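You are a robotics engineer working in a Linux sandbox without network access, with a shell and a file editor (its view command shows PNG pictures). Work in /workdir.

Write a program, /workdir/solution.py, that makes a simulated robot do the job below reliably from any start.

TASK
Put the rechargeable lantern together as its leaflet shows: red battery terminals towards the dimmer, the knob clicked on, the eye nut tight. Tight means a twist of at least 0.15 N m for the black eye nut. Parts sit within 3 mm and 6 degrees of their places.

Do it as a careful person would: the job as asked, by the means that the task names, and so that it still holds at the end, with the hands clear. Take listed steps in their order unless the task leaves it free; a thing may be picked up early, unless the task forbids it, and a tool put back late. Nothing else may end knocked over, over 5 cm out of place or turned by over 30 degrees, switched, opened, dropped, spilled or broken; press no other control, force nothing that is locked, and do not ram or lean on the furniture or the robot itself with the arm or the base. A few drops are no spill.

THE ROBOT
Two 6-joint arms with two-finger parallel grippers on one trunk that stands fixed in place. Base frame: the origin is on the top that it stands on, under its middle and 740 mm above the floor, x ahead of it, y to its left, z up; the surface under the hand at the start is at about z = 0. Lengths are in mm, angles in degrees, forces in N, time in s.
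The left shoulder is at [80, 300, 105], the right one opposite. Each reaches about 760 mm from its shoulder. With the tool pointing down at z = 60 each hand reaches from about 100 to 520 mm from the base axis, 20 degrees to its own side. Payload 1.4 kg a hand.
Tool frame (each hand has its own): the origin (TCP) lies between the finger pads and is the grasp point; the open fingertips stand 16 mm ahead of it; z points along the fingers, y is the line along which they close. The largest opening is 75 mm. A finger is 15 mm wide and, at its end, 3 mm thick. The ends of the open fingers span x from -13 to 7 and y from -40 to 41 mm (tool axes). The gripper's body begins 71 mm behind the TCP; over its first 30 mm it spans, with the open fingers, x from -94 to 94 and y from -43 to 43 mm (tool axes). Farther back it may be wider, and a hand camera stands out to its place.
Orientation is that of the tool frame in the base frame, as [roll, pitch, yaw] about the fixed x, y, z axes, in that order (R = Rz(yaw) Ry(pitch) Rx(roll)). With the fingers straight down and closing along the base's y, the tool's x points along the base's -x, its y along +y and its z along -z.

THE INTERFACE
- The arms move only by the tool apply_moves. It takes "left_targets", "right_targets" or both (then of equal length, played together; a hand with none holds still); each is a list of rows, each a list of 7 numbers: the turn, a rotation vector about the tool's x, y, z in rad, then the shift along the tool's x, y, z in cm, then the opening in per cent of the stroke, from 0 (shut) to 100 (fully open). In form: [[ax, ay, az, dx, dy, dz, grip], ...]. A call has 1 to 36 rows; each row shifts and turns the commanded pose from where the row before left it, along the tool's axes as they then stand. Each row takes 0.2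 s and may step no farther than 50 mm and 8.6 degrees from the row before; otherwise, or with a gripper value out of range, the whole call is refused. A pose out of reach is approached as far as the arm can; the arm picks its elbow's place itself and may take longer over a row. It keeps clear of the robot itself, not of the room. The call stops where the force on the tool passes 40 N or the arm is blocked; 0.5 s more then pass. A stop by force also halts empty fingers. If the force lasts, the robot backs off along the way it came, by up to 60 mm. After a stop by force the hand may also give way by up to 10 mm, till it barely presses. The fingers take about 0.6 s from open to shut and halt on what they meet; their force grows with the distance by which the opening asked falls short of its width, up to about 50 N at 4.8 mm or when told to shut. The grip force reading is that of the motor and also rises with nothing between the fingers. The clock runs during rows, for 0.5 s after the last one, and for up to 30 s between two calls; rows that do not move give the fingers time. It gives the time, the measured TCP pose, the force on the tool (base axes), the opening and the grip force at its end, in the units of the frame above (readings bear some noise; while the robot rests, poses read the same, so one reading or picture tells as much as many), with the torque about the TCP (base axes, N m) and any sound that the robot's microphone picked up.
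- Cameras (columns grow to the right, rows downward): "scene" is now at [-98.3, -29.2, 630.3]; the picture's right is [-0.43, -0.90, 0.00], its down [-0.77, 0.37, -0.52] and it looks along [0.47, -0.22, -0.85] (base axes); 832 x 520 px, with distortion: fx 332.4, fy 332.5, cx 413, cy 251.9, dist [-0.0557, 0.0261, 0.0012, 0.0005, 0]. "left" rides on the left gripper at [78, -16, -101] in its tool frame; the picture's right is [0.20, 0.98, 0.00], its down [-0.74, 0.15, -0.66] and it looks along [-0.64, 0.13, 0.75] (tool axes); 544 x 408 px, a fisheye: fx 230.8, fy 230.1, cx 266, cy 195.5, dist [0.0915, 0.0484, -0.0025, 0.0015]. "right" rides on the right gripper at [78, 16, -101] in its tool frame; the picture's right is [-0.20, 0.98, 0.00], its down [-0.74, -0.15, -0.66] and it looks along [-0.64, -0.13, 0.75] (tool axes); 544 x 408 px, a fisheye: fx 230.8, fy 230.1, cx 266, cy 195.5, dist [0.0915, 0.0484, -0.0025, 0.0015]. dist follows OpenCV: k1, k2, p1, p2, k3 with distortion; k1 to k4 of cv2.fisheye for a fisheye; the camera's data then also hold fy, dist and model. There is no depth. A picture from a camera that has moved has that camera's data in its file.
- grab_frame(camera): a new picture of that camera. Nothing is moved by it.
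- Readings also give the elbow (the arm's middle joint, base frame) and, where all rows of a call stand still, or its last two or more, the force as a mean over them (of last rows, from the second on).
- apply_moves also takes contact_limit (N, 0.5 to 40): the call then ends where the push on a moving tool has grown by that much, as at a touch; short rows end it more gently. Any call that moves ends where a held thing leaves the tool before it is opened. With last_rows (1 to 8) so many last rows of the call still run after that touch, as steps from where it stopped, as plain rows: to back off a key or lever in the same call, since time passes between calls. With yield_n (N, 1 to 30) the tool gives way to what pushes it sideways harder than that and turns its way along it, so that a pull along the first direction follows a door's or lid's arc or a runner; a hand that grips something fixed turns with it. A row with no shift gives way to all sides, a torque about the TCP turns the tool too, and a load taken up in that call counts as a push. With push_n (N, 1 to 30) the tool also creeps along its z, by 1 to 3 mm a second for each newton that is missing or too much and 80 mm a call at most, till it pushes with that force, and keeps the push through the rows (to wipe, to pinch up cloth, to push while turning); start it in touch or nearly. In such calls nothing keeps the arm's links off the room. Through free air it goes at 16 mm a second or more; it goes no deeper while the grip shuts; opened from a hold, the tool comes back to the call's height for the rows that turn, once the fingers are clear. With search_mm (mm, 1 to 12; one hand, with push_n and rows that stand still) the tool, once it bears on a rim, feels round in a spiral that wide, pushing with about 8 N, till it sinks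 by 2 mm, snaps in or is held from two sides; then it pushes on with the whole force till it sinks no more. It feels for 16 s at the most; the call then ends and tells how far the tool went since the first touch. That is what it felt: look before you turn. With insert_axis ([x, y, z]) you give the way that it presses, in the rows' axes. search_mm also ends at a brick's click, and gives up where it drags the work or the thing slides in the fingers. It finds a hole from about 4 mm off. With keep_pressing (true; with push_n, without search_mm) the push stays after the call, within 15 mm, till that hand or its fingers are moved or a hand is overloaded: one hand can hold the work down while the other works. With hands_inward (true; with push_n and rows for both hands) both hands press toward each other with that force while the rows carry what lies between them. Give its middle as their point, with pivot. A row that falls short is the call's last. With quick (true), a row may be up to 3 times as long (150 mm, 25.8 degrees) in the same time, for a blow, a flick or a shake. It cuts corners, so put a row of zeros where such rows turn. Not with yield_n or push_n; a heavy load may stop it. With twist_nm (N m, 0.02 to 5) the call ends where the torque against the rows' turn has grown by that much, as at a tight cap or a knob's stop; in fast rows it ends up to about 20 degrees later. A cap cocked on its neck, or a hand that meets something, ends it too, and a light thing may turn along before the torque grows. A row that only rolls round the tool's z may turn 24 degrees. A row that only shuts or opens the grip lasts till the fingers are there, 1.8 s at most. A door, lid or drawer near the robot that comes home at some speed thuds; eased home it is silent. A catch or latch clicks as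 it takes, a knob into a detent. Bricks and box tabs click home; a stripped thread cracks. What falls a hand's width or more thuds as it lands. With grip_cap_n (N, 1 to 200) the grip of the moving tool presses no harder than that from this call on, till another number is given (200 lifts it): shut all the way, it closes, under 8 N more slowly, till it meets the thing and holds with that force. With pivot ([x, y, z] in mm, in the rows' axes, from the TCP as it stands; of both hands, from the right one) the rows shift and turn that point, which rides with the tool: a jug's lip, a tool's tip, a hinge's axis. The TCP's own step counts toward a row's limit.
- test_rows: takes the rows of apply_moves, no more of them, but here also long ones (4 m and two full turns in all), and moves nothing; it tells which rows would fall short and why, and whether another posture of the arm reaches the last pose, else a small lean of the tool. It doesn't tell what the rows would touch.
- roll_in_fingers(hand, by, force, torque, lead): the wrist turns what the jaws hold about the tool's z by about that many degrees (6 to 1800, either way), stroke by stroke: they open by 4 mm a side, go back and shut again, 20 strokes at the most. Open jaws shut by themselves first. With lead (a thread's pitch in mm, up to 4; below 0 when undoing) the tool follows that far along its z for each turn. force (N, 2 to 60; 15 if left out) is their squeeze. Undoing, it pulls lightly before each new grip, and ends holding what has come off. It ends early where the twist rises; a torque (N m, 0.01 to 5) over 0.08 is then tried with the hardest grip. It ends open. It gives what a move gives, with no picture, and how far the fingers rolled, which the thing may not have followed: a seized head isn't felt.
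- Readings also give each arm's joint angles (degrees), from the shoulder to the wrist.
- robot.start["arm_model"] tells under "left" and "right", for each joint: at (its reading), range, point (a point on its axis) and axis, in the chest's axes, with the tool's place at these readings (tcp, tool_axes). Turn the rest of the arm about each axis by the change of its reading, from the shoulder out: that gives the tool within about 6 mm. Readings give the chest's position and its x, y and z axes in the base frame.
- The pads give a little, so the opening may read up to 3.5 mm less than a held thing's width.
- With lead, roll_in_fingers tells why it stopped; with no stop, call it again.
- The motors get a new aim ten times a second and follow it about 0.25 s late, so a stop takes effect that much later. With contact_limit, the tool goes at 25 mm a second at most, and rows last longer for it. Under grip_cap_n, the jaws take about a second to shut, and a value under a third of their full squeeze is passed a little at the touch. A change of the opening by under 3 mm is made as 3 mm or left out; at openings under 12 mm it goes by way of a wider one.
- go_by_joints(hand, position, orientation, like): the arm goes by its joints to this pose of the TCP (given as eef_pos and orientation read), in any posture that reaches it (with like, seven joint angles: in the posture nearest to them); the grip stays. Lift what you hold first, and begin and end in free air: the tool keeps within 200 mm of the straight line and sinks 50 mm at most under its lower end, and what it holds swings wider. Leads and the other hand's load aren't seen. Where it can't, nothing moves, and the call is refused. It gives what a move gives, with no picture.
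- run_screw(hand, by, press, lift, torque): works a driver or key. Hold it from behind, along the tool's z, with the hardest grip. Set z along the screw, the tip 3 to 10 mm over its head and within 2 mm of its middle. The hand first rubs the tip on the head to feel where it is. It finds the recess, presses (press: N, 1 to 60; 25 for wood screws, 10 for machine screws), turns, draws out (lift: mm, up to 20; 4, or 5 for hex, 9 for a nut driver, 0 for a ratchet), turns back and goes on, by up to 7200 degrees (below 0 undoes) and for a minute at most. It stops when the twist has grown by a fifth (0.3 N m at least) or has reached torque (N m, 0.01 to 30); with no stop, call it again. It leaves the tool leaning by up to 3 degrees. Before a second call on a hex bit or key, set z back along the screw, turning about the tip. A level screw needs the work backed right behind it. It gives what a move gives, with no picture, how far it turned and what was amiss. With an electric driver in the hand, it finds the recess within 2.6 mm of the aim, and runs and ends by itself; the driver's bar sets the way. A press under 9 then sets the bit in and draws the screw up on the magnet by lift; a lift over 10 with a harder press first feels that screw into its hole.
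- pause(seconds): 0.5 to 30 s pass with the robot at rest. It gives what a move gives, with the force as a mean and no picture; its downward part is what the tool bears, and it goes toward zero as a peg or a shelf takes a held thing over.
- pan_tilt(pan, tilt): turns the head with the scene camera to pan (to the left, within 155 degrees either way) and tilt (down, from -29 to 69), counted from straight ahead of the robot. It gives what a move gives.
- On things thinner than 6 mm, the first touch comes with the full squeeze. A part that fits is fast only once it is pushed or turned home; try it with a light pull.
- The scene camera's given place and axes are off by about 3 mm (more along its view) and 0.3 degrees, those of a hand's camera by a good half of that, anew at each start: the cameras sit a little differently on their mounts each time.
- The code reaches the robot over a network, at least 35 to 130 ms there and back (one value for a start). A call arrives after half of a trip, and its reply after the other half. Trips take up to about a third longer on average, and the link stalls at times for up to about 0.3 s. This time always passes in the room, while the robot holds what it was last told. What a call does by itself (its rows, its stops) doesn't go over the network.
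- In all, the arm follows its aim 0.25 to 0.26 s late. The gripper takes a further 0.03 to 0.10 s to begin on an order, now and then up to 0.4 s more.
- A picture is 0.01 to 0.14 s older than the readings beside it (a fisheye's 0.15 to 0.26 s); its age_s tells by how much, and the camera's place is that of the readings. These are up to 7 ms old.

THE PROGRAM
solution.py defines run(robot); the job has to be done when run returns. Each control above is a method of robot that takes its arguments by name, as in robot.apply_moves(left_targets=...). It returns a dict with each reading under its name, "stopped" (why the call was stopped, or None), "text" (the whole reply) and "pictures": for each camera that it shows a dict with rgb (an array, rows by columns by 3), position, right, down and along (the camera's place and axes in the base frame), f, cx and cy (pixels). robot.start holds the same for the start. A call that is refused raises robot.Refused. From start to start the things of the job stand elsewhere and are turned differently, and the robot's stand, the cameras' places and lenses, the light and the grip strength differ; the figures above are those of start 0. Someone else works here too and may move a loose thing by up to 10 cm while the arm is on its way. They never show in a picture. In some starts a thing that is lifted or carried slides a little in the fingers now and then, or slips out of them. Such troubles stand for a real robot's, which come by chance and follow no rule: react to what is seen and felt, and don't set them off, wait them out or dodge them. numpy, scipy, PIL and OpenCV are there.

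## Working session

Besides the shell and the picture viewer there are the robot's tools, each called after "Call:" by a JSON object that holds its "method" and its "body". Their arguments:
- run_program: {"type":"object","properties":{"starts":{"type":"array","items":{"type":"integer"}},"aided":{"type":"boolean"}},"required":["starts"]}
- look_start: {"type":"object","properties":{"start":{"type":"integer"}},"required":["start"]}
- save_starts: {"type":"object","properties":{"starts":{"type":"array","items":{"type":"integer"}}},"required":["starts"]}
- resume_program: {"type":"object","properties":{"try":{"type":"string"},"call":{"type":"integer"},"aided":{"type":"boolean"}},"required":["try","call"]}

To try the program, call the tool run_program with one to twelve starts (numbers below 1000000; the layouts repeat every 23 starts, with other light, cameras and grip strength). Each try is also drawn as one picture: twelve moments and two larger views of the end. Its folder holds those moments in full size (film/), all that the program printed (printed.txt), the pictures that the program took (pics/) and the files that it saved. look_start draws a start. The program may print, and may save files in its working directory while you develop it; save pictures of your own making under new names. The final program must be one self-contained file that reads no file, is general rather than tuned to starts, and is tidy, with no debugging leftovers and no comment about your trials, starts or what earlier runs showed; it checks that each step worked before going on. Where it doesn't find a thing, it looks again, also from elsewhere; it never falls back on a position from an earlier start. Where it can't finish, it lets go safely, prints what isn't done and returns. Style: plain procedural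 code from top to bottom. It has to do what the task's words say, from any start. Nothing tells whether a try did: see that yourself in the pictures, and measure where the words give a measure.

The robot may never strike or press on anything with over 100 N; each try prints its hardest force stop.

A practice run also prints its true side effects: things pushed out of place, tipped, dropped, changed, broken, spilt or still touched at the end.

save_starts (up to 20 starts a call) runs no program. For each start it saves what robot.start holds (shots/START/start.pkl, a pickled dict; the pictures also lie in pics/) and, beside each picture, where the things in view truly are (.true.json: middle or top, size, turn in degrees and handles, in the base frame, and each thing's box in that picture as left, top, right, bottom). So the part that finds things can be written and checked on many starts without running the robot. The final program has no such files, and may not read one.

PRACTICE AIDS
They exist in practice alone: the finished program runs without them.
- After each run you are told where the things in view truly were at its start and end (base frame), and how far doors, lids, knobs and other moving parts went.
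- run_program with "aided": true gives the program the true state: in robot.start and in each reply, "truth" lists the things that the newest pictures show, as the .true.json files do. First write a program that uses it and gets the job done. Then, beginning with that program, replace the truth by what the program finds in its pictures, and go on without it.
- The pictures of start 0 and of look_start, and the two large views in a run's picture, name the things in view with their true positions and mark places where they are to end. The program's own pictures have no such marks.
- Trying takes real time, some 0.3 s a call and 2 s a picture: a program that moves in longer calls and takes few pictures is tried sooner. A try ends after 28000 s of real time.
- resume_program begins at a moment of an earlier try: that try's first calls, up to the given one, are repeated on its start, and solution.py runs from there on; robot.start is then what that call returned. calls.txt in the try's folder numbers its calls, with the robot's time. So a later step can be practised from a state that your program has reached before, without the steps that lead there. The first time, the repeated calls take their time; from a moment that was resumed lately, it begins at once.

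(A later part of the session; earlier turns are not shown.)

```bash
cd /workdir/dev && cat src/50_room* src/52_fallen* src/55_survey*
```

```text
# ---------------------------------------------------------------- the room and how near an arm comes to it

def solid(x, y, height, angle=0, half_x=0, half_y=0, rounding=0, wall=FULL, rise=0, padding=0):
    """An upright box with rounded corners, hollow beyond its wall, its top rising along y, padded all round."""
    return x, y, height, angle, half_x, half_y, rounding, wall, rise, padding


# The room that the robot keeps free round its trunk, its mast and the feet of its arms.
ROBOT_SOLIDS = [solid(0, 0, 11, padding=72)] + [solid(-18 - 27 * step, 0, 113 + 84 * step, padding=40) for step in range(5)]
ROBOT_SOLIDS += [piece for y in (300, -300) for piece in (solid(62, y, 21, half_y=82, padding=51), solid(61, y, 112, padding=73))]
LINK_BALLS = [np.array([(0, 0, z, r, r) for z, r in ((60, 42), (115, 42), (170, 45), (220, 50), (264, 55))], float),
              np.array([(x, 0, z, r, r - 20) for x, z, r in ((-45, 45, 50), (-60, 100, 40), (-60, 150, 38), (-60, 200, 38))], float),
              np.array([(0, 0, 0, 42, 64), (0, 0, 74, 38, 60)], float)]
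NO_LOAD = np.zeros((0, 5))
PARKED = np.array([-100., 10, 70, 80, 90, 0])
ARM_BALLS = sum(len(balls) for balls in LINK_BALLS)

room = {}  # the table's map, pose and half sizes; wall and leaflets as fixed solids; unknown things as clutter


def part_solids(name, pose):
    if pose[Z, Z] > .9:
        return [solid(*pose[:2, 3], pose[Z, 3] + bulk[4], heading(pose), *bulk[:4]) for bulk in BULK[KIND[name]]]
    corners = moved(pose, SHAPES[KIND[name]][0].reshape(-1, 3))
    centre, size, angle = cv2.minAreaRect(np.float32(corners[:, :2]))
    return [solid(*centre, corners[:, Z].max(), angle, size[0] / 2, size[1] / 2)]


def obstacles(*but):
    """The solids of the room and of all the parts that are neither held nor named."""
    standing = parts_on(None) + (parts_on("base") if "base" in parts_on(None) else [])
    parts = [piece for name in standing if name not in but for piece in part_solids(name, located(name))]
    return room["fixed"] + room["clutter"] + parts


def distance(points, solids):
    """How far each point is from the nearest of the solids."""
    nearest, points = np.full(points.shape[:-1], 1e3, np.float32), np.float32(points)
    low, high = points.reshape(-1, 3).min(0) - 90, points.reshape(-1, 3).max(0) + 90
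    for x, y, height, angle, half_x, half_y, rounding, wall, rise, padding in np.array(solids, float).tolist():
        size = np.hypot(half_x, half_y) + rounding + padding
        if x + size < low[X] or x - size > high[X] or y + size < low[Y] or y - size > high[Y]:
            continue
        cos, sin = float(np.cos(np.radians(angle))), float(np.sin(np.radians(angle)))
        dx, dy = points[..., X] - x, points[..., Y] - y
        along = dy * cos - dx * sin
        a, b = abs(dx * cos + dy * sin) - half_x, abs(along) - half_y
        side = np.sqrt(np.maximum(a, 0) ** 2 + np.maximum(b, 0) ** 2) + np.minimum(np.maximum(a, b), 0) - rounding
        side = np.maximum(side, -side - wall)
        above = (points[..., Z] - height - rise * along) / (1 + rise * rise) ** .5
        outside = np.sqrt(np.maximum(side, 0) ** 2 + np.maximum(above, 0) ** 2)
        nearest = np.minimum(nearest, outside + np.minimum(np.maximum(side, above), 0) - padding)
    return nearest


def body_balls(hand, joints, gap, load=NO_LOAD):
    """The centres and the two radii of the balls that fill an arm: first its links, then its hand and load."""
    sets = LINK_BALLS + [np.r_[hand_balls(hand, gap), load]]
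    centres = [moved(pose, balls[:, :3]) for pose, balls in zip(link_poses(hand, joints), sets)]
    return np.concatenate(centres, -2), *np.concatenate(sets)[:, 3:].T


def load_balls(name, grip):
    """Balls that fill a part held at this pose in the tool's frame."""
    half_x, half_y, rounding = BULK[KIND[name]][0][:3]
    radius = min(12, max(rounding, min(half_x, half_y)))
    angle = np.radians(np.arange(0, 360, 30 if rounding > 30 else 90) + 45)
    ring = np.c_[np.cos(angle), np.sin(angle)]
    ring = np.sign(ring) * (np.array([half_x, half_y]) - radius * .7) if half_x else ring * (rounding - radius)
    heights = np.arange(radius * .8, max(BULK[KIND[name]][0][4] - radius / 2, radius), 1.5 * radius)
    centres = moved(grip, np.array([(*place, z) for place in ring for z in heights]))
    return np.c_[centres, np.full((len(centres), 2), radius)]


def other_hand(hand):
    return HANDS[1 - HANDS.index(hand)]


def arm_solids(hand, joints):
    """An idle arm as solids that the other one must keep out of."""
    centres, radii, _ = body_balls(hand, joints, 75)
    extra = np.where(np.arange(len(radii)) < len(LINK_BALLS[0]), 13, 30)
    return [solid(*centre, padding=radius + more) for centre, radius, more in zip(centres, radii, extra) if radius > 14]


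def nearness(hand, joints, gap, solids):
    centres, radii, _ = body_balls(hand, joints, gap)
    return (distance(centres, solids) - radii).min(-1)


def lowest(hand, tools, gap, load=NO_LOAD):
    """How low the hand and its load get at these poses of the tool."""
    balls = np.r_[hand_balls(hand, gap), load]
    return (tools[..., Z, :3] @ balls[:, :3].T + tools[..., Z, 3:] - balls[:, 3] - 4 * (balls[:, 3] > 14)).min(-1)


def clearance(hand, joints, gap, solids, load=NO_LOAD, idle=None):
    """How near these postures come to the solids, the robot and its idle arm, and how low the hand gets."""
    centres, radii, kept_free = body_balls(hand, joints, gap, load)
    near = (distance(centres[..., 3:, :], solids) - radii[3:]).min(-1)
    robot = ROBOT_SOLIDS + arm_solids(other_hand(hand), arms[other_hand(hand)]["joints"] if idle is None else idle)
    as_read = body_balls(hand, joints - offsets(hand), gap, load)[0]
    near = np.minimum(near, 7 + (distance(as_read[..., 5:, :], robot) - kept_free[5:]).min(-1))
    bulky = ARM_BALLS + np.flatnonzero(radii[ARM_BALLS:] > 11.5)
    apart = norm(centres[..., bulky, None, :] - centres[..., None, :8, :], axis=-1) - radii[bulky, None] - radii[:8]
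    for posture in arms[hand]["barred"]:
        near = np.minimum(near, 1.5 * norm((joints - posture) * [1, 1, 1, .5, .5, .2], axis=-1) - 3)
    return np.minimum(near, apart.min((-1, -2))), lowest(hand, tool_pose(hand, joints), gap, load)


def table_margin(points):
    return (room["half"] - abs(moved(inv(room["table"]), points)[..., :2])).min(-1)
# ---------------------------------------------------------------- parts that have fallen

# The ways that a kind can lie on the table other than upright, as turns about its x and y.
FALLS = {"battery": [(0, 90), (0, -90), (90, 0), (-90, 0), (180, 0)], "dimmer": [(90, 0), (-90, 0), (0, 90), (0, -90)],
         "knob": [(0, 90), (0, 180)], "column": [(0, 90)], "globe": [(0, 90)], "nut": [(0, 90), (0, 128)],
         "hood": [(0, 180)], "deck": [(0, 180)]}
BRIGHT = ("red", "blue", "yellow", "table")  # the colour classes that no other one is taken for

fallen = set()  # the parts that may lie in any pose at all


def grounded(name, poses):
    """These poses, raised or lowered until the part just touches the table."""
    faces, paint = SHAPES[KIND[name]]
    return shift(z=-moved(poses, faces[paint != PAINT["eye"], 0])[..., Z].min(-1)) @ poses


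def rests(name):
    """The poses in which a part lies still on the table with its middle over the origin, upright first."""
    about_x, about_y = np.transpose([(0, 0)] + FALLS.get(KIND[name], []))
    return grounded(name, turn(X, about_x) @ turn(Y, about_y) @ shift(z=-HEIGHT[name] / 2))


def strewn(name, count):
    """Points all over a part, their normals scaled to add up to its outline, and their paints."""
    faces, paint = SHAPES[KIND[name]]
    areas = norm(normals(faces), axis=1) / 2
    face = np.searchsorted(np.cumsum(areas), (np.arange(count) + .5) / count * areas.sum())
    a, b, c, d = faces[face].transpose(1, 0, 2)
    u, v = np.outer([.7549, .5698], np.arange(count))[..., None] % 1
    near, far = a + u * (b - a), d + u * (c - d)
    normal = np.cross((1 - v) * (b - a) + v * (c - d), far - near) * 4 / count / areas[face, None]
    return near + v * (far - near), normal, paint[face]


def weigh_pixels(view, name):
    """Adds to a view how much each pixel speaks for or against each paint, given the other parts; and how far those are."""
    others = [posed(inv(view["pose"]) @ located(part), PLAIN[KIND[part]]) for part in things if part != name]
    half_x, half_y = room["half"] - 10
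    others += [posed(inv(view["pose"]) @ room["table"], block(0, 0, half_x, half_y, (0, -9), ("table", None, -9)))]
    others += [posed(inv(view["pose"]) @ pose, SHAPES["leaflet"]) for pose in room["leaflets"]]
    faces, paint = join(view["hand"], *others)
    face, view["depth"] = render(view, faces)
    known = np.append(paint, PAINT["blank"])[face]
    shiny = view["steel"] * (1 - view["black"])
    # Black and green take on the red of the base, and the column has yellow dots.
    shown = {**view, "steel": np.maximum(shiny, .35 * view["steel"]), "green": np.maximum(view["green"], .4 * view["table"]),
             "black": np.maximum(view["black"], .3 * view["red"] * ramp(view["image"].mean(2), 50, 35)),
             "white": np.maximum(view["white"], view["yellow"]), "hole": 3 * view["hole"], "blank": .33 + .67 * shiny}
    view["votes"] = {}
    for own in set(SHAPES[KIND[name]][1]):
        alike = (COLOUR == COLOUR[own]) | ~np.isin(COLOUR, BRIGHT) & (COLOUR[own] not in BRIGHT)
        explained = cv2.dilate(np.float32(alike[known]), np.ones((3, 3)))
        view["votes"][own] = np.minimum((shown[COLOUR[own]] - .35) / .65, 9 * (1 - explained)) * view["clear"]
    beyond = (face < 0) | (face >= len(faces) - len(room["leaflets"]) * len(SHAPES["leaflet"][0]))
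    view["on table"] = cv2.erode(np.float32(~beyond), np.ones((25, 25)))


def agreement(views, surface, poses, place):
    """How well a part at each of these poses near a place covers what the pictures show of it, up to about 1."""
    points, normal, paint = surface
    total = 0
    for view in views:
        local = inv(view["pose"]) @ poses
        at = moved(local, points)
        far, uv = norm(at, axis=-1), pixels(view, at)
        share = (normal @ np.swapaxes(local[:, :3, :3], 1, 2) * -at).sum(2).clip(0) / far ** 3
        share *= norm(place - view["pose"][:3, 3]) ** 2 * (far < sample(view["depth"], uv) + 4)
        for own in set(paint):
            total = total + (sample(view["votes"][own], uv[:, paint == own]) * share[:, paint == own]).sum(1)
    return total / len(views)


def likely_places(views, name, near):
    """The three places where the pictures agree best on a patch of a part's colours."""
    line = np.arange(-130, 131, 5)
    places = near * [1, 1, 0] + grid(line, line, np.arange(8, 190, 8))
    places = places[(table_margin(places) > 0) & (distance(places, room["fixed"]) > 0)]
    space = np.minimum(distance(places, obstacles(name)), places[:, Z] - 5)
    places = places[(space < HEIGHT[name] / 2 + 15) & ((space > -4) | (norm((places - middle("base"))[:, :2], axis=1) < 8))]
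    strength, found = 0, []
    for view in views:
        size = min(RADIUS[name], 25) * view["f"] / norm(near - view["pose"][:3, 3]) / 2
        patch = np.max([votes for own, votes in view["votes"].items() if COLOUR[own] not in ("hole", "blank")], 0)
        patch = patch.clip(0, 1) * view["on table"]
        patch = cv2.GaussianBlur(patch, (0, 0), size) - cv2.GaussianBlur(patch, (0, 0), 4 * size)
        strength = strength + sample(patch, pixels(view, moved(inv(view["pose"]), places))).clip(0) ** .7
    for _ in range(3):
        found.append(places[strength.argmax()])
        strength[norm(places - found[-1], axis=1) < max(30, RADIUS[name])] = -1
    return found


def climb(views, name, place, poses, spread):
    """Improves on these poses by random steps of shrinking spread, dropping the worse ones; returns the best and its agreement."""
    surface = strewn(name, 300)
    for scale in np.geomspace(1, .08, 16):
        centres = shift(*moved(poses, np.array([[0, 0, HEIGHT[name] / 2]]))[:, 0].T)
        steps = dice.normal(size=(max(8, 300 // len(poses)), len(poses), 6)) * spread * scale
        steps[0] = 0
        tried = centres @ twist(steps) @ inv(centres) @ poses
        scores = agreement(views, surface, tried.reshape(-1, 4, 4), place).reshape(len(steps), -1)
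        scores -= (grounded(name, tried) - tried)[..., Z, 3].clip(3) / 50
        better = np.argsort(-scores.max(0))[:max(2, len(poses) * 3 // 4)]
        poses = tried[scores.argmax(0)[better], better]
    centre = shift(z=HEIGHT[name] / 2)
    twins = poses[0] @ centre @ np.array([np.eye(4), turn(X, 180), turn(Y, 180), turn(Z, 180)]) @ inv(centre)
    twins = twins[(twins[:, Z, Z] > -.3) | (KIND[name] in ("battery", "knob")) | (twins[:, Z, Z] == poses[0, Z, Z])]
    scores = agreement(views, strewn(name, 4000), twins, place)
    return scores.max(), twins[scores.argmax()]


def on_table(name, pose):
    """Whether a part at this pose is too low, and too far from the base and the deck, to lie on anything else."""
    under = [part for part in ("base", "deck") if part != name and part in things and norm((located(part) - pose)[:2, 3]) < RADIUS[part]]
    return not under and (pose - grounded(name, pose))[Z, 3] < 9


def lie_of(views, name, place):
    """The pose in which a part lies at a place: still on the table, unless it leans on something."""
    lies = [climb(views, name, place, shift(*place[:2]) @ turn(Z, np.arange(0, 360, 15)) @ rest, [6, 6, 1, 0, 0, 12]) for rest in rests(name)]
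    lies = [(score, grounded(name, pose) if on_table(name, pose) else pose) for score, pose in lies]
    if distance(place, obstacles(name)) < np.hypot(RADIUS[name], HEIGHT[name] / 2):
        turns = np.r_[Rotation.random(200, 1).as_rotvec(degrees=True), grid([0], [0], range(0, 360, 20))]
        tumbled = shift(*place) @ twist(np.c_[0 * turns, turns]) @ shift(z=-HEIGHT[name] / 2)
        score, pose = climb(views, name, place, tumbled, [5, 5, 5, 15, 15, 15])
        lies.append((.92 * score, pose))
    return max(lies, key=lambda lie: lie[0])[1]
# ---------------------------------------------------------------- the head camera's survey

CELL = 5.
CELLS = grid(np.arange(-1100, 1100, CELL), np.arange(-1100, 1100, CELL), [0])
USUAL_LIKENESS = {"base": .8, "battery": .62, "dimmer": .62, "deck": .9, "knob": .8,
                  "reflector": .85, "column": .65, "globe": .8, "hood": .95, "nut": .75}

mistakes = []  # (kind, pose) where a closer look did not find what the head camera saw


def cover(view, corners, grow=0):
    """Marks the part of a picture that these points span as hidden."""
    local = moved(inv(view["pose"]), corners)
    if (local[:, Z] > 20).sum() > 2:
        hull = cv2.convexHull(np.int32(pixels(view, local[local[:, Z] > 20]).clip(-3000, 3000)))
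        cv2.fillConvexPoly(view["clear"], hull, 0)
        cv2.polylines(view["clear"], [hull], True, 0, 1 + grow)


def scene_view(picture):
    """A head camera's picture with its colour classes, and where the robot does not hide the table."""
    view = {**picture, **colour_classes("scene", picture["rgb"]), "camera": "scene", "pose": camera_pose(picture)}
    view["clear"] = np.ones(view["rgb"].shape[:2], np.float32)
    ball = grid(*[[-1, -.4, .4, 1]] * 3)
    ball /= norm(ball, axis=1, keepdims=True)
    for hand in HANDS:
        centres, radii, _ = body_balls(hand, true_joints(hand), arms[hand]["gap"])
        radii = radii + np.where(np.arange(len(radii)) < ARM_BALLS, 2, 10)
        for index, (centre, radius) in enumerate(zip(centres, radii)):
            before = centres[index - 1] if 0 < index < ARM_BALLS else centre if index else shoulder(hand) - [0, 0, 70]
            cover(view, np.r_[centre + radius * ball, before + radius * ball])
        cover(view, grid([20, 100], SIDE[hand] * np.array([-404, -196]), [0, 22]))
    cover(view, np.r_[62 * ball, 52 * ball + [0, 0, 90]])
    cover(view, np.r_[26 * ball + [0, 0, 105], 26 * ball + [-130, 0, 500]])
    return view


def table_map(views):
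    """For each cell of the table's plane, the most that it looked like table, or -1 if it did not show."""
    best = np.full(len(CELLS), -1.)
    for view in views:
        local = moved(inv(view["pose"]), CELLS)
        uv = pixels(view, local)
        shown = (sample(view["clear"], uv) > .9) & (local[:, Z] > 100)
        best = np.maximum(best, np.where(shown, sample(view["table"], uv), -1))
    return best.reshape(-1, int(len(CELLS) ** .5))


def blobs(mask, least):
    count, labels, stats, _ = cv2.connectedComponentsWithStats(np.uint8(mask))
    return [np.argwhere(labels == index) for index in range(1, count) if stats[index, cv2.CC_STAT_AREA] >= least]


def find_leaflets(seen, table):
    """The notches that the leaflets' front edges cut into the bare table."""
    front, board, ends = strips = np.zeros((3, 101, 9), np.float32)
    front[9:-9, :3], board[9:-9, 4:7], ends[:8, 4:6], ends[-8:, 4:6] = 1, -1, 1, 1
    evidence = np.float32(np.where(seen < 0, 0, 2 * seen - 1))
    scores, places, turns = [], [], []
    for degrees in np.arange(-24, 24.1, 1):
        points = moved(table @ turn(Z, degrees), CELLS)
        aligned = sample(evidence, ((points - CELLS[0]) / CELL)[:, 1::-1]).reshape(seen.shape)
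        fits = np.array([cv2.filter2D(aligned, -1, strip / abs(strip).sum()).ravel() for strip in strips])
        keep = np.flatnonzero((fits[0] > .3) & (fits[1] > .5) & (fits[2] > .1))
        keep = keep[table_margin(points[keep]) > 110]
        scores, places, turns = scores + list([2, 2, 1] @ fits[:, keep]), places + list(points[keep]), turns + [degrees] * len(keep)
    leaflets = []
    for index in np.argsort(scores)[::-1]:
        if all(norm(places[index] - pose[:3, 3]) > 480 for pose in leaflets):
            leaflets.append(shift(*places[index]) @ turn(Z, heading(table) + turns[index]) @ shift(y=91))
    return leaflets


def find_room(views):
    """The table, the leaflets that stand along one of its long sides, and the wall behind them."""
    seen = room["seen"] = np.maximum(room.get("seen", -1), table_map(views))
    patches = blobs(cv2.morphologyEx(np.uint8(seen > .9), cv2.MORPH_OPEN, np.ones((3, 3))), 500)
    if not patches:
        raise Trouble("the table does not show")
    centre, size, angle = cv2.minAreaRect(np.float32(np.concatenate(patches) * CELL + CELLS[0, :2]))
    table = shift(*centre) @ turn(Z, angle + 90 * (size[1] > size[0]))
    if table[X, Y] < 0:
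        table = table @ turn(Z, 180)
    half = np.array([max(size), min(size)]) / 2
    room.update(table=table, half=half)
    leaflets = find_leaflets(seen, table)
    fixed = [solid(*(table @ shift(y=half[Y] + 500))[:2, 3], 2000, heading(table), 3000, 500)]
    for pose in leaflets:
        fixed.append(solid(*(pose @ shift(y=-31))[:2, 3], 142, heading(pose), 218, 70, rise=2))
        fixed.append(solid(*(pose @ shift(y=70))[:2, 3], 270, heading(pose), 215, 32))
    room.update(leaflets=leaflets, fixed=fixed, clutter=room.get("clutter", []))
    for view in views:
        for pose in leaflets:
            cover(view, moved(pose, SHAPES["leaflet"][0].reshape(-1, 3)), 3)


def seeds(view, name):
    """Places on the table where the picture has a patch of a part's colour."""
    height = min(HEIGHT[name], 50) / 2
    size = max(1.2, min(RADIUS[name], 25) * view["f"] / 1700)
    strength = cv2.GaussianBlur(view[MAIN_COLOUR[name]] * view["clear"], (0, 0), size)
    if RADIUS[name] < 30:
        strength = strength - cv2.GaussianBlur(view[MAIN_COLOUR[name]], (0, 0), 4 * size)
    peaks = np.argwhere((strength > .2) & (strength >= cv2.dilate(strength, np.ones((int(4 * size) | 1,) * 2))))
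    directions = rays(view, peaks[:, ::-1].astype(float)) @ view["pose"][:3, :3].T
    places = view["pose"][:3, 3] + directions * (height - view["pose"][Z, 3]) / np.minimum(directions[:, Z:], -.01)
    reach = np.min([norm(places - shoulder(hand), axis=1) for hand in HANDS], 0)
    kept = []
    for index in np.argsort(-strength[tuple(peaks.T)]):
        place = places[index] * [1, 1, 0]
        free = distance(place, room["fixed"]) > 0 and distance(place, ROBOT_SOLIDS) > -14
        if free and reach[index] < 800 and table_margin(place[None])[0] > 0:
            if all(norm(place - other) > max(20, .7 * RADIUS[name]) for other in kept):
                kept.append(place)
    return kept[:12]


def roughness(view, pose):
    """How uneven the red of a large disc is: the base has ribs, the deck is smooth."""
    ring = moved(pose @ turn(Z, np.arange(0, 360, 6)), np.array([(r, 0, 20) for r in range(18, 48, 4)]))
    uv = pixels(view, moved(inv(view["pose"]), ring))
    red, clear = sample(view["image"], uv)[..., 0], sample(view["clear"], uv) > .5
    both = clear & np.roll(clear, 2, 0)
    return np.median(abs(red - np.roll(red, 2, 0))[both] / (red[both] + 5)) if both.sum() > 20 else .07


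def candidates(view, names):
    """Rows of (likeness, kind, pose) for all that may be one of these parts."""
    found = []
    for kind, name in {KIND[name]: name for name in sorted(names, key=fallen.__contains__)}.items():
        for place in seeds(view, name):
            turns = {"battery": np.arange(0, 360, 30), "dimmer": np.arange(0, 180, 30)}.get(kind, (0,))
            reach, step = 10 + .6 * max(RADIUS[name], HEIGHT[name] / 4), 2 + RADIUS[name] / 12
            for rest in rests(name) if name in fallen else [np.eye(4)]:
                score, pose = match(view, posed(rest, SHAPES[kind]), MAIN_COLOUR[name], shift(*place), reach, step, turns)
                if kind in ("base", "deck"):
                    ribbed = ramp(roughness(view, pose), .03, .06)
                    score *= .5 + .5 * (ribbed if kind == "base" else 1 - ribbed)
                if score > .2:
                    found.append((score, kind, pose @ rest))
                turns = np.arange(0, 360, 40)
    return found


def choose_parts(found, names):
    """Gives each of these parts the likeliest candidate that no other part has; returns those left without."""
    sure = [pose[:2, 3] for score, kind, pose in found if score > .6 and kind in ("base", "battery", "deck", "knob")]
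    centre = np.median(sure + [located(name)[:2, 3] for name in parts_on(None) if name not in names] or [[300, 0]], 0)
    rated = [(score / USUAL_LIKENESS[kind] * ramp(norm(pose[:2, 3] - centre), 900, 480), kind, pose) for score, kind, pose in found]
    missing = list(names)
    for name in names:
        things.pop(name, None)
    for score, kind, pose in sorted(rated, key=lambda find: -find[0]):
        name = next((name for name in missing if KIND[name] == kind), None)
        if name and score > .62:
            taken = [(located(part), .8 * (RADIUS[part] + RADIUS[name])) for part in parts_on(None)]
            taken += [(place, 25) for wrong, place in mistakes if wrong == kind]
            if all(norm((pose - place)[:2, 3]) > space for place, space in taken):
                assume_on_table(name, pose, 5, 10 if name in BOXY else 1)
                missing.remove(name)
    return missing


def find_clutter(views):
    """Whatever else stands on the table, taken to be about as high as it is long."""
    views = [{**view, "clear": view["clear"].copy()} for view in views]
    for view in views:
        for name in parts_on(None):
            cover(view, moved(located(name), whole_shape(name)[0].reshape(-1, 3)), 10)
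    seen = table_map(views)
    room["clutter"] = []
    for cells in blobs((seen >= 0) & (seen < .3) & (table_margin(CELLS) > 15).reshape(seen.shape), 8):
        centre, size, angle = cv2.minAreaRect(np.float32(cells * CELL + CELLS[0, :2]))
        if min(size) > 8:
            room["clutter"].append(solid(*centre, np.clip(max(size), 30, 280), angle, size[0] / 2, size[1] / 2, 4))
```

```bash
cd /workdir/dev && cat src/60_plan*
```

```text
# ---------------------------------------------------------------- planning

YAWS = np.arange(0, 360, 10)
TILTS = np.arange(-60, 41, 5)
PAD = np.array([2., 0, 10])
# The ways to hold each kind: height of the fingertips, shift along y, width, the tool's yaws (None for any), a rating.
GRIPS = {
    "base": [(118, 0, 5.8, None, 0)],
    "battery": [(17, 0, 22, (90, 270), 0), (17, 10, 22, (90, 270), -4), (17, -10, 22, (90, 270), -4), (21, 0, 50, (0, 180), -2)],
    "dimmer": [(17, 0, 16, (0, 180), 0), (17, 0, 30, (90, 270), 0), (26.5, 0, 13.5, None, -24)],
    "deck": [(25, 0, 27, None, 0)],
    "knob": [(3.5, 0, 16.8, None, 0)],
    "reflector": [(.6, 0, 44, None, 0)],
    "column": [(42, 0, 23.4, None, 0)],
    "globe": [(64, 0, 50, None, 0)],
    "hood": [(17.5, 0, 28, None, 0)],
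    "nut": [(2.5, 0, 28, None, 0)]}
# The turns of a part that leave it the same.
SYMMETRY = {kind: YAWS for kind in GRIPS} | {"base": [0], "battery": [0], "dimmer": [0, 180], "deck": [0]}
# How far above its seat a part begins its way down, and where the fingers may let go.
LEAD_IN = {name: ROD_TOP + 5 - seat[Z, 3] for name, seat in SEAT.items()}
LEAD_IN.update({"first battery": 45, "second battery": 45, "dimmer": 45, "knob": 28, "nut": 25})
LET_GO = {name: 0 for name in PARTS} | {"reflector": 8.5}
# The heights at which a kind can be held from any side, and how far it may lean when let go and still come to stand.
WAISTS = {"battery": (10, 17, 25), "dimmer": (12, 19), "knob": (5, 10), "column": (16, 32, 48), "globe": (22, 42, 62), "nut": (7, 10)}
MOST_LEAN = {"battery": 12, "dimmer": 8, "knob": 20, "column": 3, "globe": 5, "nut": 25}
TABLE_LIFTS = (0, 14, 32, 55)
NUT_STROKE = 120
EASY = 20  # the rating of a seat that leaves room to spare


@functools.cache
def grips_of(kind):
    """The tool's poses in a part's frame, by way, tilt and yaw; the width of each way; and a rating."""
    tool = pointing_down(YAWS, TILTS[:, None])
    drop = -(moved(tool, np.array([(-3, 0, 16), (7.5, 0, 16)]) - PAD)[..., Z]).min(-1)
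    poses = np.array([shift(0, along, tips + drop) @ tool @ shift(*-PAD) for tips, along, *_ in GRIPS[kind]])
    allowed = np.array([np.where(np.isin(YAWS, YAWS if yaws is None else yaws), rating, -np.inf) for *_, yaws, rating in GRIPS[kind]])
    return poses, [way[2] for way in GRIPS[kind]], allowed[:, None] - .12 * abs(TILTS + 5)[:, None] - ramp(abs(TILTS), 30, 60)[:, None] * 8


def wide_gap(width):
    return min(75, width + 13)


def raised(tools, heights):
    """These poses of the tool so much higher up; for the first bit it moves along the faces of its fingers."""
    heights, across = np.asarray(heights, float), tools[..., :3, Y]
    aside = -np.minimum(heights, 25) * across[..., Z] / (1 - across[..., Z] ** 2).clip(.4)
    return shift(aside * across[..., X], aside * across[..., Y], heights) @ tools


def rate_path(hand, tools, lifts, gap, solids, own=(), slack=0):
    """How well the arm can lower the tool to each of these poses; -inf where it cannot."""
    joints = arm_joints(hand, raised(tools[..., None, :, :], lifts))
    spare = joint_room(joints - offsets(hand)).min(-1)
    rating = np.full(spare.shape, -np.inf)
    able = (spare > 3 - slack) & (abs(np.diff(joints, axis=-2)).max((-1, -2)) < 50)
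    if able.any():
        near, low = (value.min(-1) for value in clearance(hand, joints[able], gap, solids, idle=PARKED))
        inner = nearness(hand, joints[able], gap, own).min(-1) if own else 9
        value = 1.5 * np.minimum(near, 14) + np.minimum(spare[able], 9) + 2 * np.minimum(inner, 4)
        rating[able] = np.where((near > 3 - slack) & (low > -1.5 - slack) & (inner > -.8 - slack), value, -np.inf)
    return rating


def rate_on_table(hand, name, pose, tools, width):
    """The rating of picking a part up from a pose, or of setting it down there."""
    solids = obstacles(name, *parts_on(name))
    return rate_path(hand, pose @ tools, TABLE_LIFTS, wide_gap(width), solids, part_solids(name, pose))


def rate_seating(hand, name, base, tools, width, slack=0):
    """The rating of lowering a part into its seat; a far-stretched arm is too soft to do it well."""
    before = list(PARTS)[:list(PARTS).index(name)]
    own = [piece for part in before for piece in part_solids(part, base @ SEAT[part])]
    lifts = np.linspace(LET_GO[name], LEAD_IN[name], 2 + int(LEAD_IN[name] / 28))
    solids = obstacles(name, *before, *parts_on("base")) + part_solids("base", base)[-1:]
    turns, gap = ((0, NUT_STROKE / 2, -NUT_STROKE / 2), width + 9) if name == "nut" else ((0,), width + 5)
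    ratings = [rate_path(hand, base @ SEAT[name] @ turn(Z, degrees) @ tools, lifts, gap, solids, own, slack) for degrees in turns]
    return np.min(ratings, 0) - .1 * max(0, reach_error(hand, base[:3, 3], 0) - 420)


def table_ratings(hand, name, pose):
    poses, widths, _ = grips_of(KIND[name])
    return np.array([rate_on_table(hand, name, pose, tools, width) for tools, width in zip(poses, widths)])


def seat_ratings(hand, name, base):
    """The rating of each grip for seating a part, in the best of the turns that leave it the same."""
    poses, widths, rating = grips_of(KIND[name])
    seating = np.full(rating.shape, -np.inf)
    for way, width in enumerate(widths):
        allowed = np.isfinite(rating[way])
        seating[way][allowed] = rate_seating(hand, name, base, poses[way][allowed], width)
    return rating + np.max([np.roll(seating, degrees // 10, -1) for degrees in SYMMETRY[KIND[name]]], 0)


def free_spots(name, centre, margin):
    """Places on the table with room for a part, the roomiest and nearest to centre first."""
    places = grid(np.arange(0, 620, 20.), np.arange(-760, 760, 20.), [5])
    space = distance(places, ROBOT_SOLIDS + obstacles(name, *parts_on(name))) - RADIUS[name]
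    rating = np.minimum(space, 2.5 * margin) - .25 * centre(places)
    rating[(space < margin) | (table_margin(places) < RADIUS[name] + 40)] = -np.inf
    spots = []
    for index in np.argsort(-rating)[:np.isfinite(rating).sum()]:
        if len(spots) < 10 and all(norm(places[index, :2] - spot[:2, 3]) > 50 for spot in spots):
            spots.append(shift(*places[index, :2]))
    return spots


def best_grip(name, ratings):
    """The best rating, and its grip as the tool's pose in the part's frame and the row of GRIPS."""
    index = np.unravel_index(ratings.argmax(), ratings.shape)
    return ratings[index], (grips_of(KIND[name])[0][index], GRIPS[KIND[name]][index[0]])


def ways_to(name, picks, spot):
    """For each turn of a part at a spot, the best (rating, hand, grip) that brings it there from its pick."""
    ways = [(-np.inf, None, None)] * len(YAWS)
    for hand, pick in picks.items():
        if np.isfinite(pick).any():
            put = table_ratings(hand, name, spot)
            for step in range(len(YAWS)):
                rating, grip = best_grip(name, pick + np.roll(put, -step, -1))
                ways[step] = max(ways[step], (rating, hand, grip), key=lambda way: way[0])
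    return ways


def pick_ratings(name):
    return {hand: table_ratings(hand, name, located(name)) + grips_of(KIND[name])[2] for hand in HANDS}


def reach_error(hand, places, ideal):
    return abs(norm(places[..., :2] - shoulder(hand)[:2], axis=-1) - ideal)


def plan_part(name, relay_cost):
    """The next move of a part as (hand, grip, goal): into its seat if goal is None, else to a handier spot."""
    picks, plans = pick_ratings(name), []
    seats = {hand: seat_ratings(hand, name, located("base")) for hand in HANDS}
    for hand in HANDS:
        rating, grip = best_grip(name, picks[hand] - grips_of(KIND[name])[2].clip(-99) + seats[hand])
        plans.append((rating - 6 * (not arms[hand]["calibrated"]), hand, grip, None))
    last = max(HANDS, key=lambda hand: seats[hand].max())
    if max(plan[0] for plan in plans) < seats[last].max() + 38 - relay_cost:
        here = located(name)[:3, 3]
        for spot in free_spots(name, lambda places: reach_error(last, places, 320) + .25 * norm(places - here, axis=1), 22):
            onward = table_ratings(last, name, spot)
            for step, (rating, hand, grip) in enumerate(ways_to(name, picks, spot)):
                second = (np.roll(onward, -step, -1) + seats[last]).max()
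                plans.append((second + min(0, rating - 62) - relay_cost, hand, grip, spot @ turn(Z, YAWS[step])))
            if max(plan[0] for plan in plans) > seats[last].max() + 30 - relay_cost:
                break
    rating, *plan = max(plans, key=lambda plan: plan[0])
    return plan if np.isfinite(rating) else plan_righting(name)


def plan_landing(hand, name, tools, gap, ratings, slack=0):
    """The best (rating, tool, goal) for setting down a part held in one of these ways: upright, or else on its side."""
    leans = np.r_[np.linspace(-1, 1, 7) * (MOST_LEAN[KIND[name]] + 2 * slack), -90, 90] if KIND[name] in WAISTS else np.zeros(1)
    lies = grounded(name, twist(leans[:, None, None] * np.c_[np.zeros((len(tools), 3)), tools[:, :3, Y]]) @ shift(z=-HEIGHT[name] / 2))
    ratings = np.where(lowest(hand, lies @ tools, gap) > -1.5 - slack, ratings - 2 * abs(leans)[:, None], -np.inf)
    lean, way = np.unravel_index(np.argsort(-ratings, axis=None)[:min(150, np.isfinite(ratings).sum())], ratings.shape)
    here, best = located(name)[:3, 3], (-np.inf, None, None)
    spots = free_spots(name, lambda places: reach_error(hand, places, 340) + .25 * norm(places - here, axis=1), 18 + HEIGHT[name] / 3)
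    for spot in spots[:6] if len(way) else ():
        goals = spot @ turn(Z, YAWS[:, None]) @ lies[lean, way]
        # What lies with its top towards the shoulder is the easiest to stand up next.
        inward = goals[..., :2, Z] @ (shoulder(hand) - spot[:3, 3])[:2] / 25
        total = ratings[lean, way] + inward + rate_path(hand, goals @ tools[way], TABLE_LIFTS, gap, obstacles(name), slack=slack)
        yaw, choice = np.unravel_index(total.argmax(), total.shape)
        best = max(best, (total.max(), tools[way[choice]], goals[yaw, choice]), key=lambda landing: landing[0])
    return best


def plan_rest(hand, name):
    """A free place and turn in which a hand can set down what it holds."""
    goal = plan_landing(hand, name, inv(held_pose(hand, name))[None], arms[hand]["gap"] + 7, 0, 2.5)[2]
    if goal is None:
        raise Trouble(f"there is no room to set the {name} down")
    return goal


def grips_from_above(name):
    """For each way to hold a part, all the tool's poses in its frame that come from above as it lies now."""
    poses, _, rating = grips_of(KIND[name])
    for way, upright, allowed in zip(GRIPS[KIND[name]], poses, np.isfinite(rating)):
        _, along, width, yaws, _ = way
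        heights = WAISTS.get(KIND[name], []) if yaws or name not in BOXY else []
        height, yaw, tilt = grid(heights, yaws or YAWS, np.arange(-180, 180, 5)).T
        tools = np.r_[upright[allowed], shift(0, along, height) @ pointing_down(yaw, tilt) @ shift(*-PAD)]
        up = (located(name) @ tools)[:, Z]
        yield way, tools[(up[:, Z] < -.45) & (abs(up[:, Y]) < .75)]


def way_out(name):
    """How far a part has to be lifted before it can be carried off."""
    on_rod = name in fallen and norm((middle(name) - middle("base"))[:2]) < 10
    return max(TABLE_LIFTS[-1], on_rod * (ROD_TOP + 8 - (located(name) - grounded(name, located(name)))[Z, 3]))


def plan_righting(name):
    """The move (hand, grip, goal) that stands a fallen part up on the table, or turns it over on its way there."""
    foreign = obstacles(*PARTS)
    own, lifts = obstacles(name)[len(foreign):], np.linspace(0, 1, 5) ** 1.5 * way_out(name)
    plans = []
    for slack, narrower in ((0, 0), (1, 5), (2.5, 8)):
        for hand in HANDS:
            for way, tools in grips_from_above(name):
                gap, poses = wide_gap(way[2]), located(name) @ tools
                ratings = rate_path(hand, poses, lifts, gap - narrower, foreign, own, slack) + way[4] - 25 * abs(poses[:, Z, Y])
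                able = np.argsort(-ratings)[:min(250, np.isfinite(ratings).sum())]
                if len(able):
                    rating, tool, goal = plan_landing(hand, name, tools[able], gap, ratings[able])
                    plans.append((rating - 20 * (not arms[hand]["calibrated"]), hand, (tool, way), goal))
        if any(np.isfinite(plan[0]) for plan in plans):
            return max(plans, key=lambda plan: plan[0])[1:]
    raise Trouble(f"the {name} cannot be gripped where it has fallen")


def workability(base):
    """How well the hardest part can be seated on a base at this pose."""
    hand, worst = min(HANDS, key=lambda hand: reach_error(hand, base[:3, 3], 320)), np.inf
    for name in ("deck", "nut", "reflector", "column", "knob", "dimmer", "first battery", "second battery"):
        worst = min(worst, seat_ratings(hand, name, base).max())
        if worst == -np.inf:
            break
    return worst


def plan_base():
    """The move (hand, grip, goal) that brings the base to where all seats are in easy reach, or None if it is there."""
    here = located("base")
    best, plan = workability(here) + 10, None
    if best > 10 + EASY:
        return None
    picks = pick_ratings("base")

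    def remoteness(places):
        return np.min([reach_error(hand, places, 320) + 90 * (not arms[hand]["calibrated"]) for hand in HANDS], 0) \
            + .2 * norm(places - here[:3, 3], axis=1)

    for spot in free_spots("base", remoteness, 15):
        ways = ways_to("base", picks, spot)
        steps = [step for step in np.argsort(abs((YAWS - heading(here) + 180) % 360 - 180)) if ways[step][0] > 40]
        for step in steps[:9:4]:
            rating = workability(spot @ turn(Z, YAWS[step]))
            if rating > best:
                best, plan = rating, (*ways[step][1:], spot @ turn(Z, YAWS[step]))
        if best > EASY + 5:
            break
    return plan


def joint_path(knots, step):
    lengths = np.r_[0, np.cumsum(abs(np.diff(knots, axis=0) * [1, 1, .8, .5, .5, .4]).max(1) + 1e-6)]
    along = np.linspace(0, lengths[-1], 2 + int(lengths[-1] / step))
    return np.array([np.interp(along, lengths, column) for column in np.transpose(knots)]).T


def held_pose(hand, name):
    return inv(true_tool(hand)) @ located(name)


def route(hand, goal):
    """The knots of a way in joint space that keeps hand and load high, clear of things and about level."""
    start, gap, held = true_joints(hand), arms[hand]["gap"], parts_on(hand)
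    load = load_balls(held[0], held_pose(hand, held[0])) if held else NO_LOAD
    upright = inv(true_tool(hand))[:3, Z]
    solids = obstacles()
    least = np.minimum(np.minimum(*clearance(hand, np.array([start, goal]), gap, solids, load)) - 1, 8)

    def costs(choices, step):
        paths = [joint_path(np.array([start, *vias, goal]), step) for vias in choices]
        joints = np.concatenate(paths)
        near, low = clearance(hand, joints, gap, solids, load)
        need = np.minimum(8, np.minimum(*[end + .7 * abs(joints - at).max(1) for end, at in zip(least, (start, goal))]))
        lean = np.degrees(np.arccos((tool_pose(hand, joints)[:, Z, :3] @ upright).clip(-1, 1))) * bool(held)
        cost = 1 + 6 * ramp(near, 45, 0) ** 2 + 1.5 * ramp(low, 110, 20) + (lean / (10 if "base" in held else 25)) ** 2
        cost += 300 * (joint_room(joints - offsets(hand)) < -2)
        cost += 300 * (np.minimum(near, low) < need) * (1 + (need - np.minimum(near, low)) / 20)
        pieces = np.split(cost, np.cumsum([len(path) for path in paths])[:-1])
        return np.array([(piece.mean() * norm(np.diff(path, axis=0), axis=1).sum(), piece.max()) for piece, path in zip(pieces, paths)])

    straight = np.array([.7 * start + .3 * goal, .3 * start + .7 * goal])
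    if costs([straight], .7)[0, 1] < (300 if abs(goal - start).max() < 12 else 2.5):
        return np.array([start, goal])
    lifted = [np.array([start, goal]) + [0, -a, -b, c, 0, 0] for a, b, c in grid([0, 12, 30], [0, 15], [0, 20])]
    for step, spread, rounds in ((3, 12, 4), (1.5, 30, 8), (1.5, 60, 12)):
        choices = np.array([straight] + lifted)
        for attempt in range(rounds):
            choices = choices.clip(JOINT_LOW + 2 + offsets(hand), JOINT_HIGH - 2 + offsets(hand))
            best = choices[costs(choices, step)[:, 0].argmin()]
            choices = best + dice.normal(size=(16, 2, 6)) * np.linspace(0, spread * (1 - attempt / rounds), 16)[:, None, None]
        if costs([best], .7)[0, 1] < 300:
            return np.array([start, *best, goal])
    arms[hand]["barred"].append(goal)
    raise Trouble(f"no free way for the {hand} hand")


def viewpoints(hand, target, avoid, slant):
    """Postures from which the hand's camera looks down on a place, the best first."""
    yaw, tilt, away = grid(np.arange(0, 360, 15), [-55, -40, -25, -12, 0, 12, 25], [80, 120, 170]).T
    joints = arm_joints(hand, shift(*target) @ pointing_down(yaw, tilt) @ shift(-12, 0, -away))
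    able = joint_room(joints - offsets(hand)) > 4
    if not able.any():
        return []
    joints, tilt, away = joints[able], tilt[able], away[able]
    near = np.minimum(*clearance(hand, joints, arms[hand]["gap"], obstacles()))
    rating = np.minimum(near, 50) - .5 * abs(tilt - slant) - .1 * away - .12 * abs(joints - true_joints(hand)).max(1)
    for earlier in avoid:
        rating -= 40 * ramp(norm(joints - earlier, axis=1), 110, 0)
    order = np.argsort(-rating)
    return list(joints[order[near[order] > (16 if arms[hand]["calibrated"] else 32)]])
```

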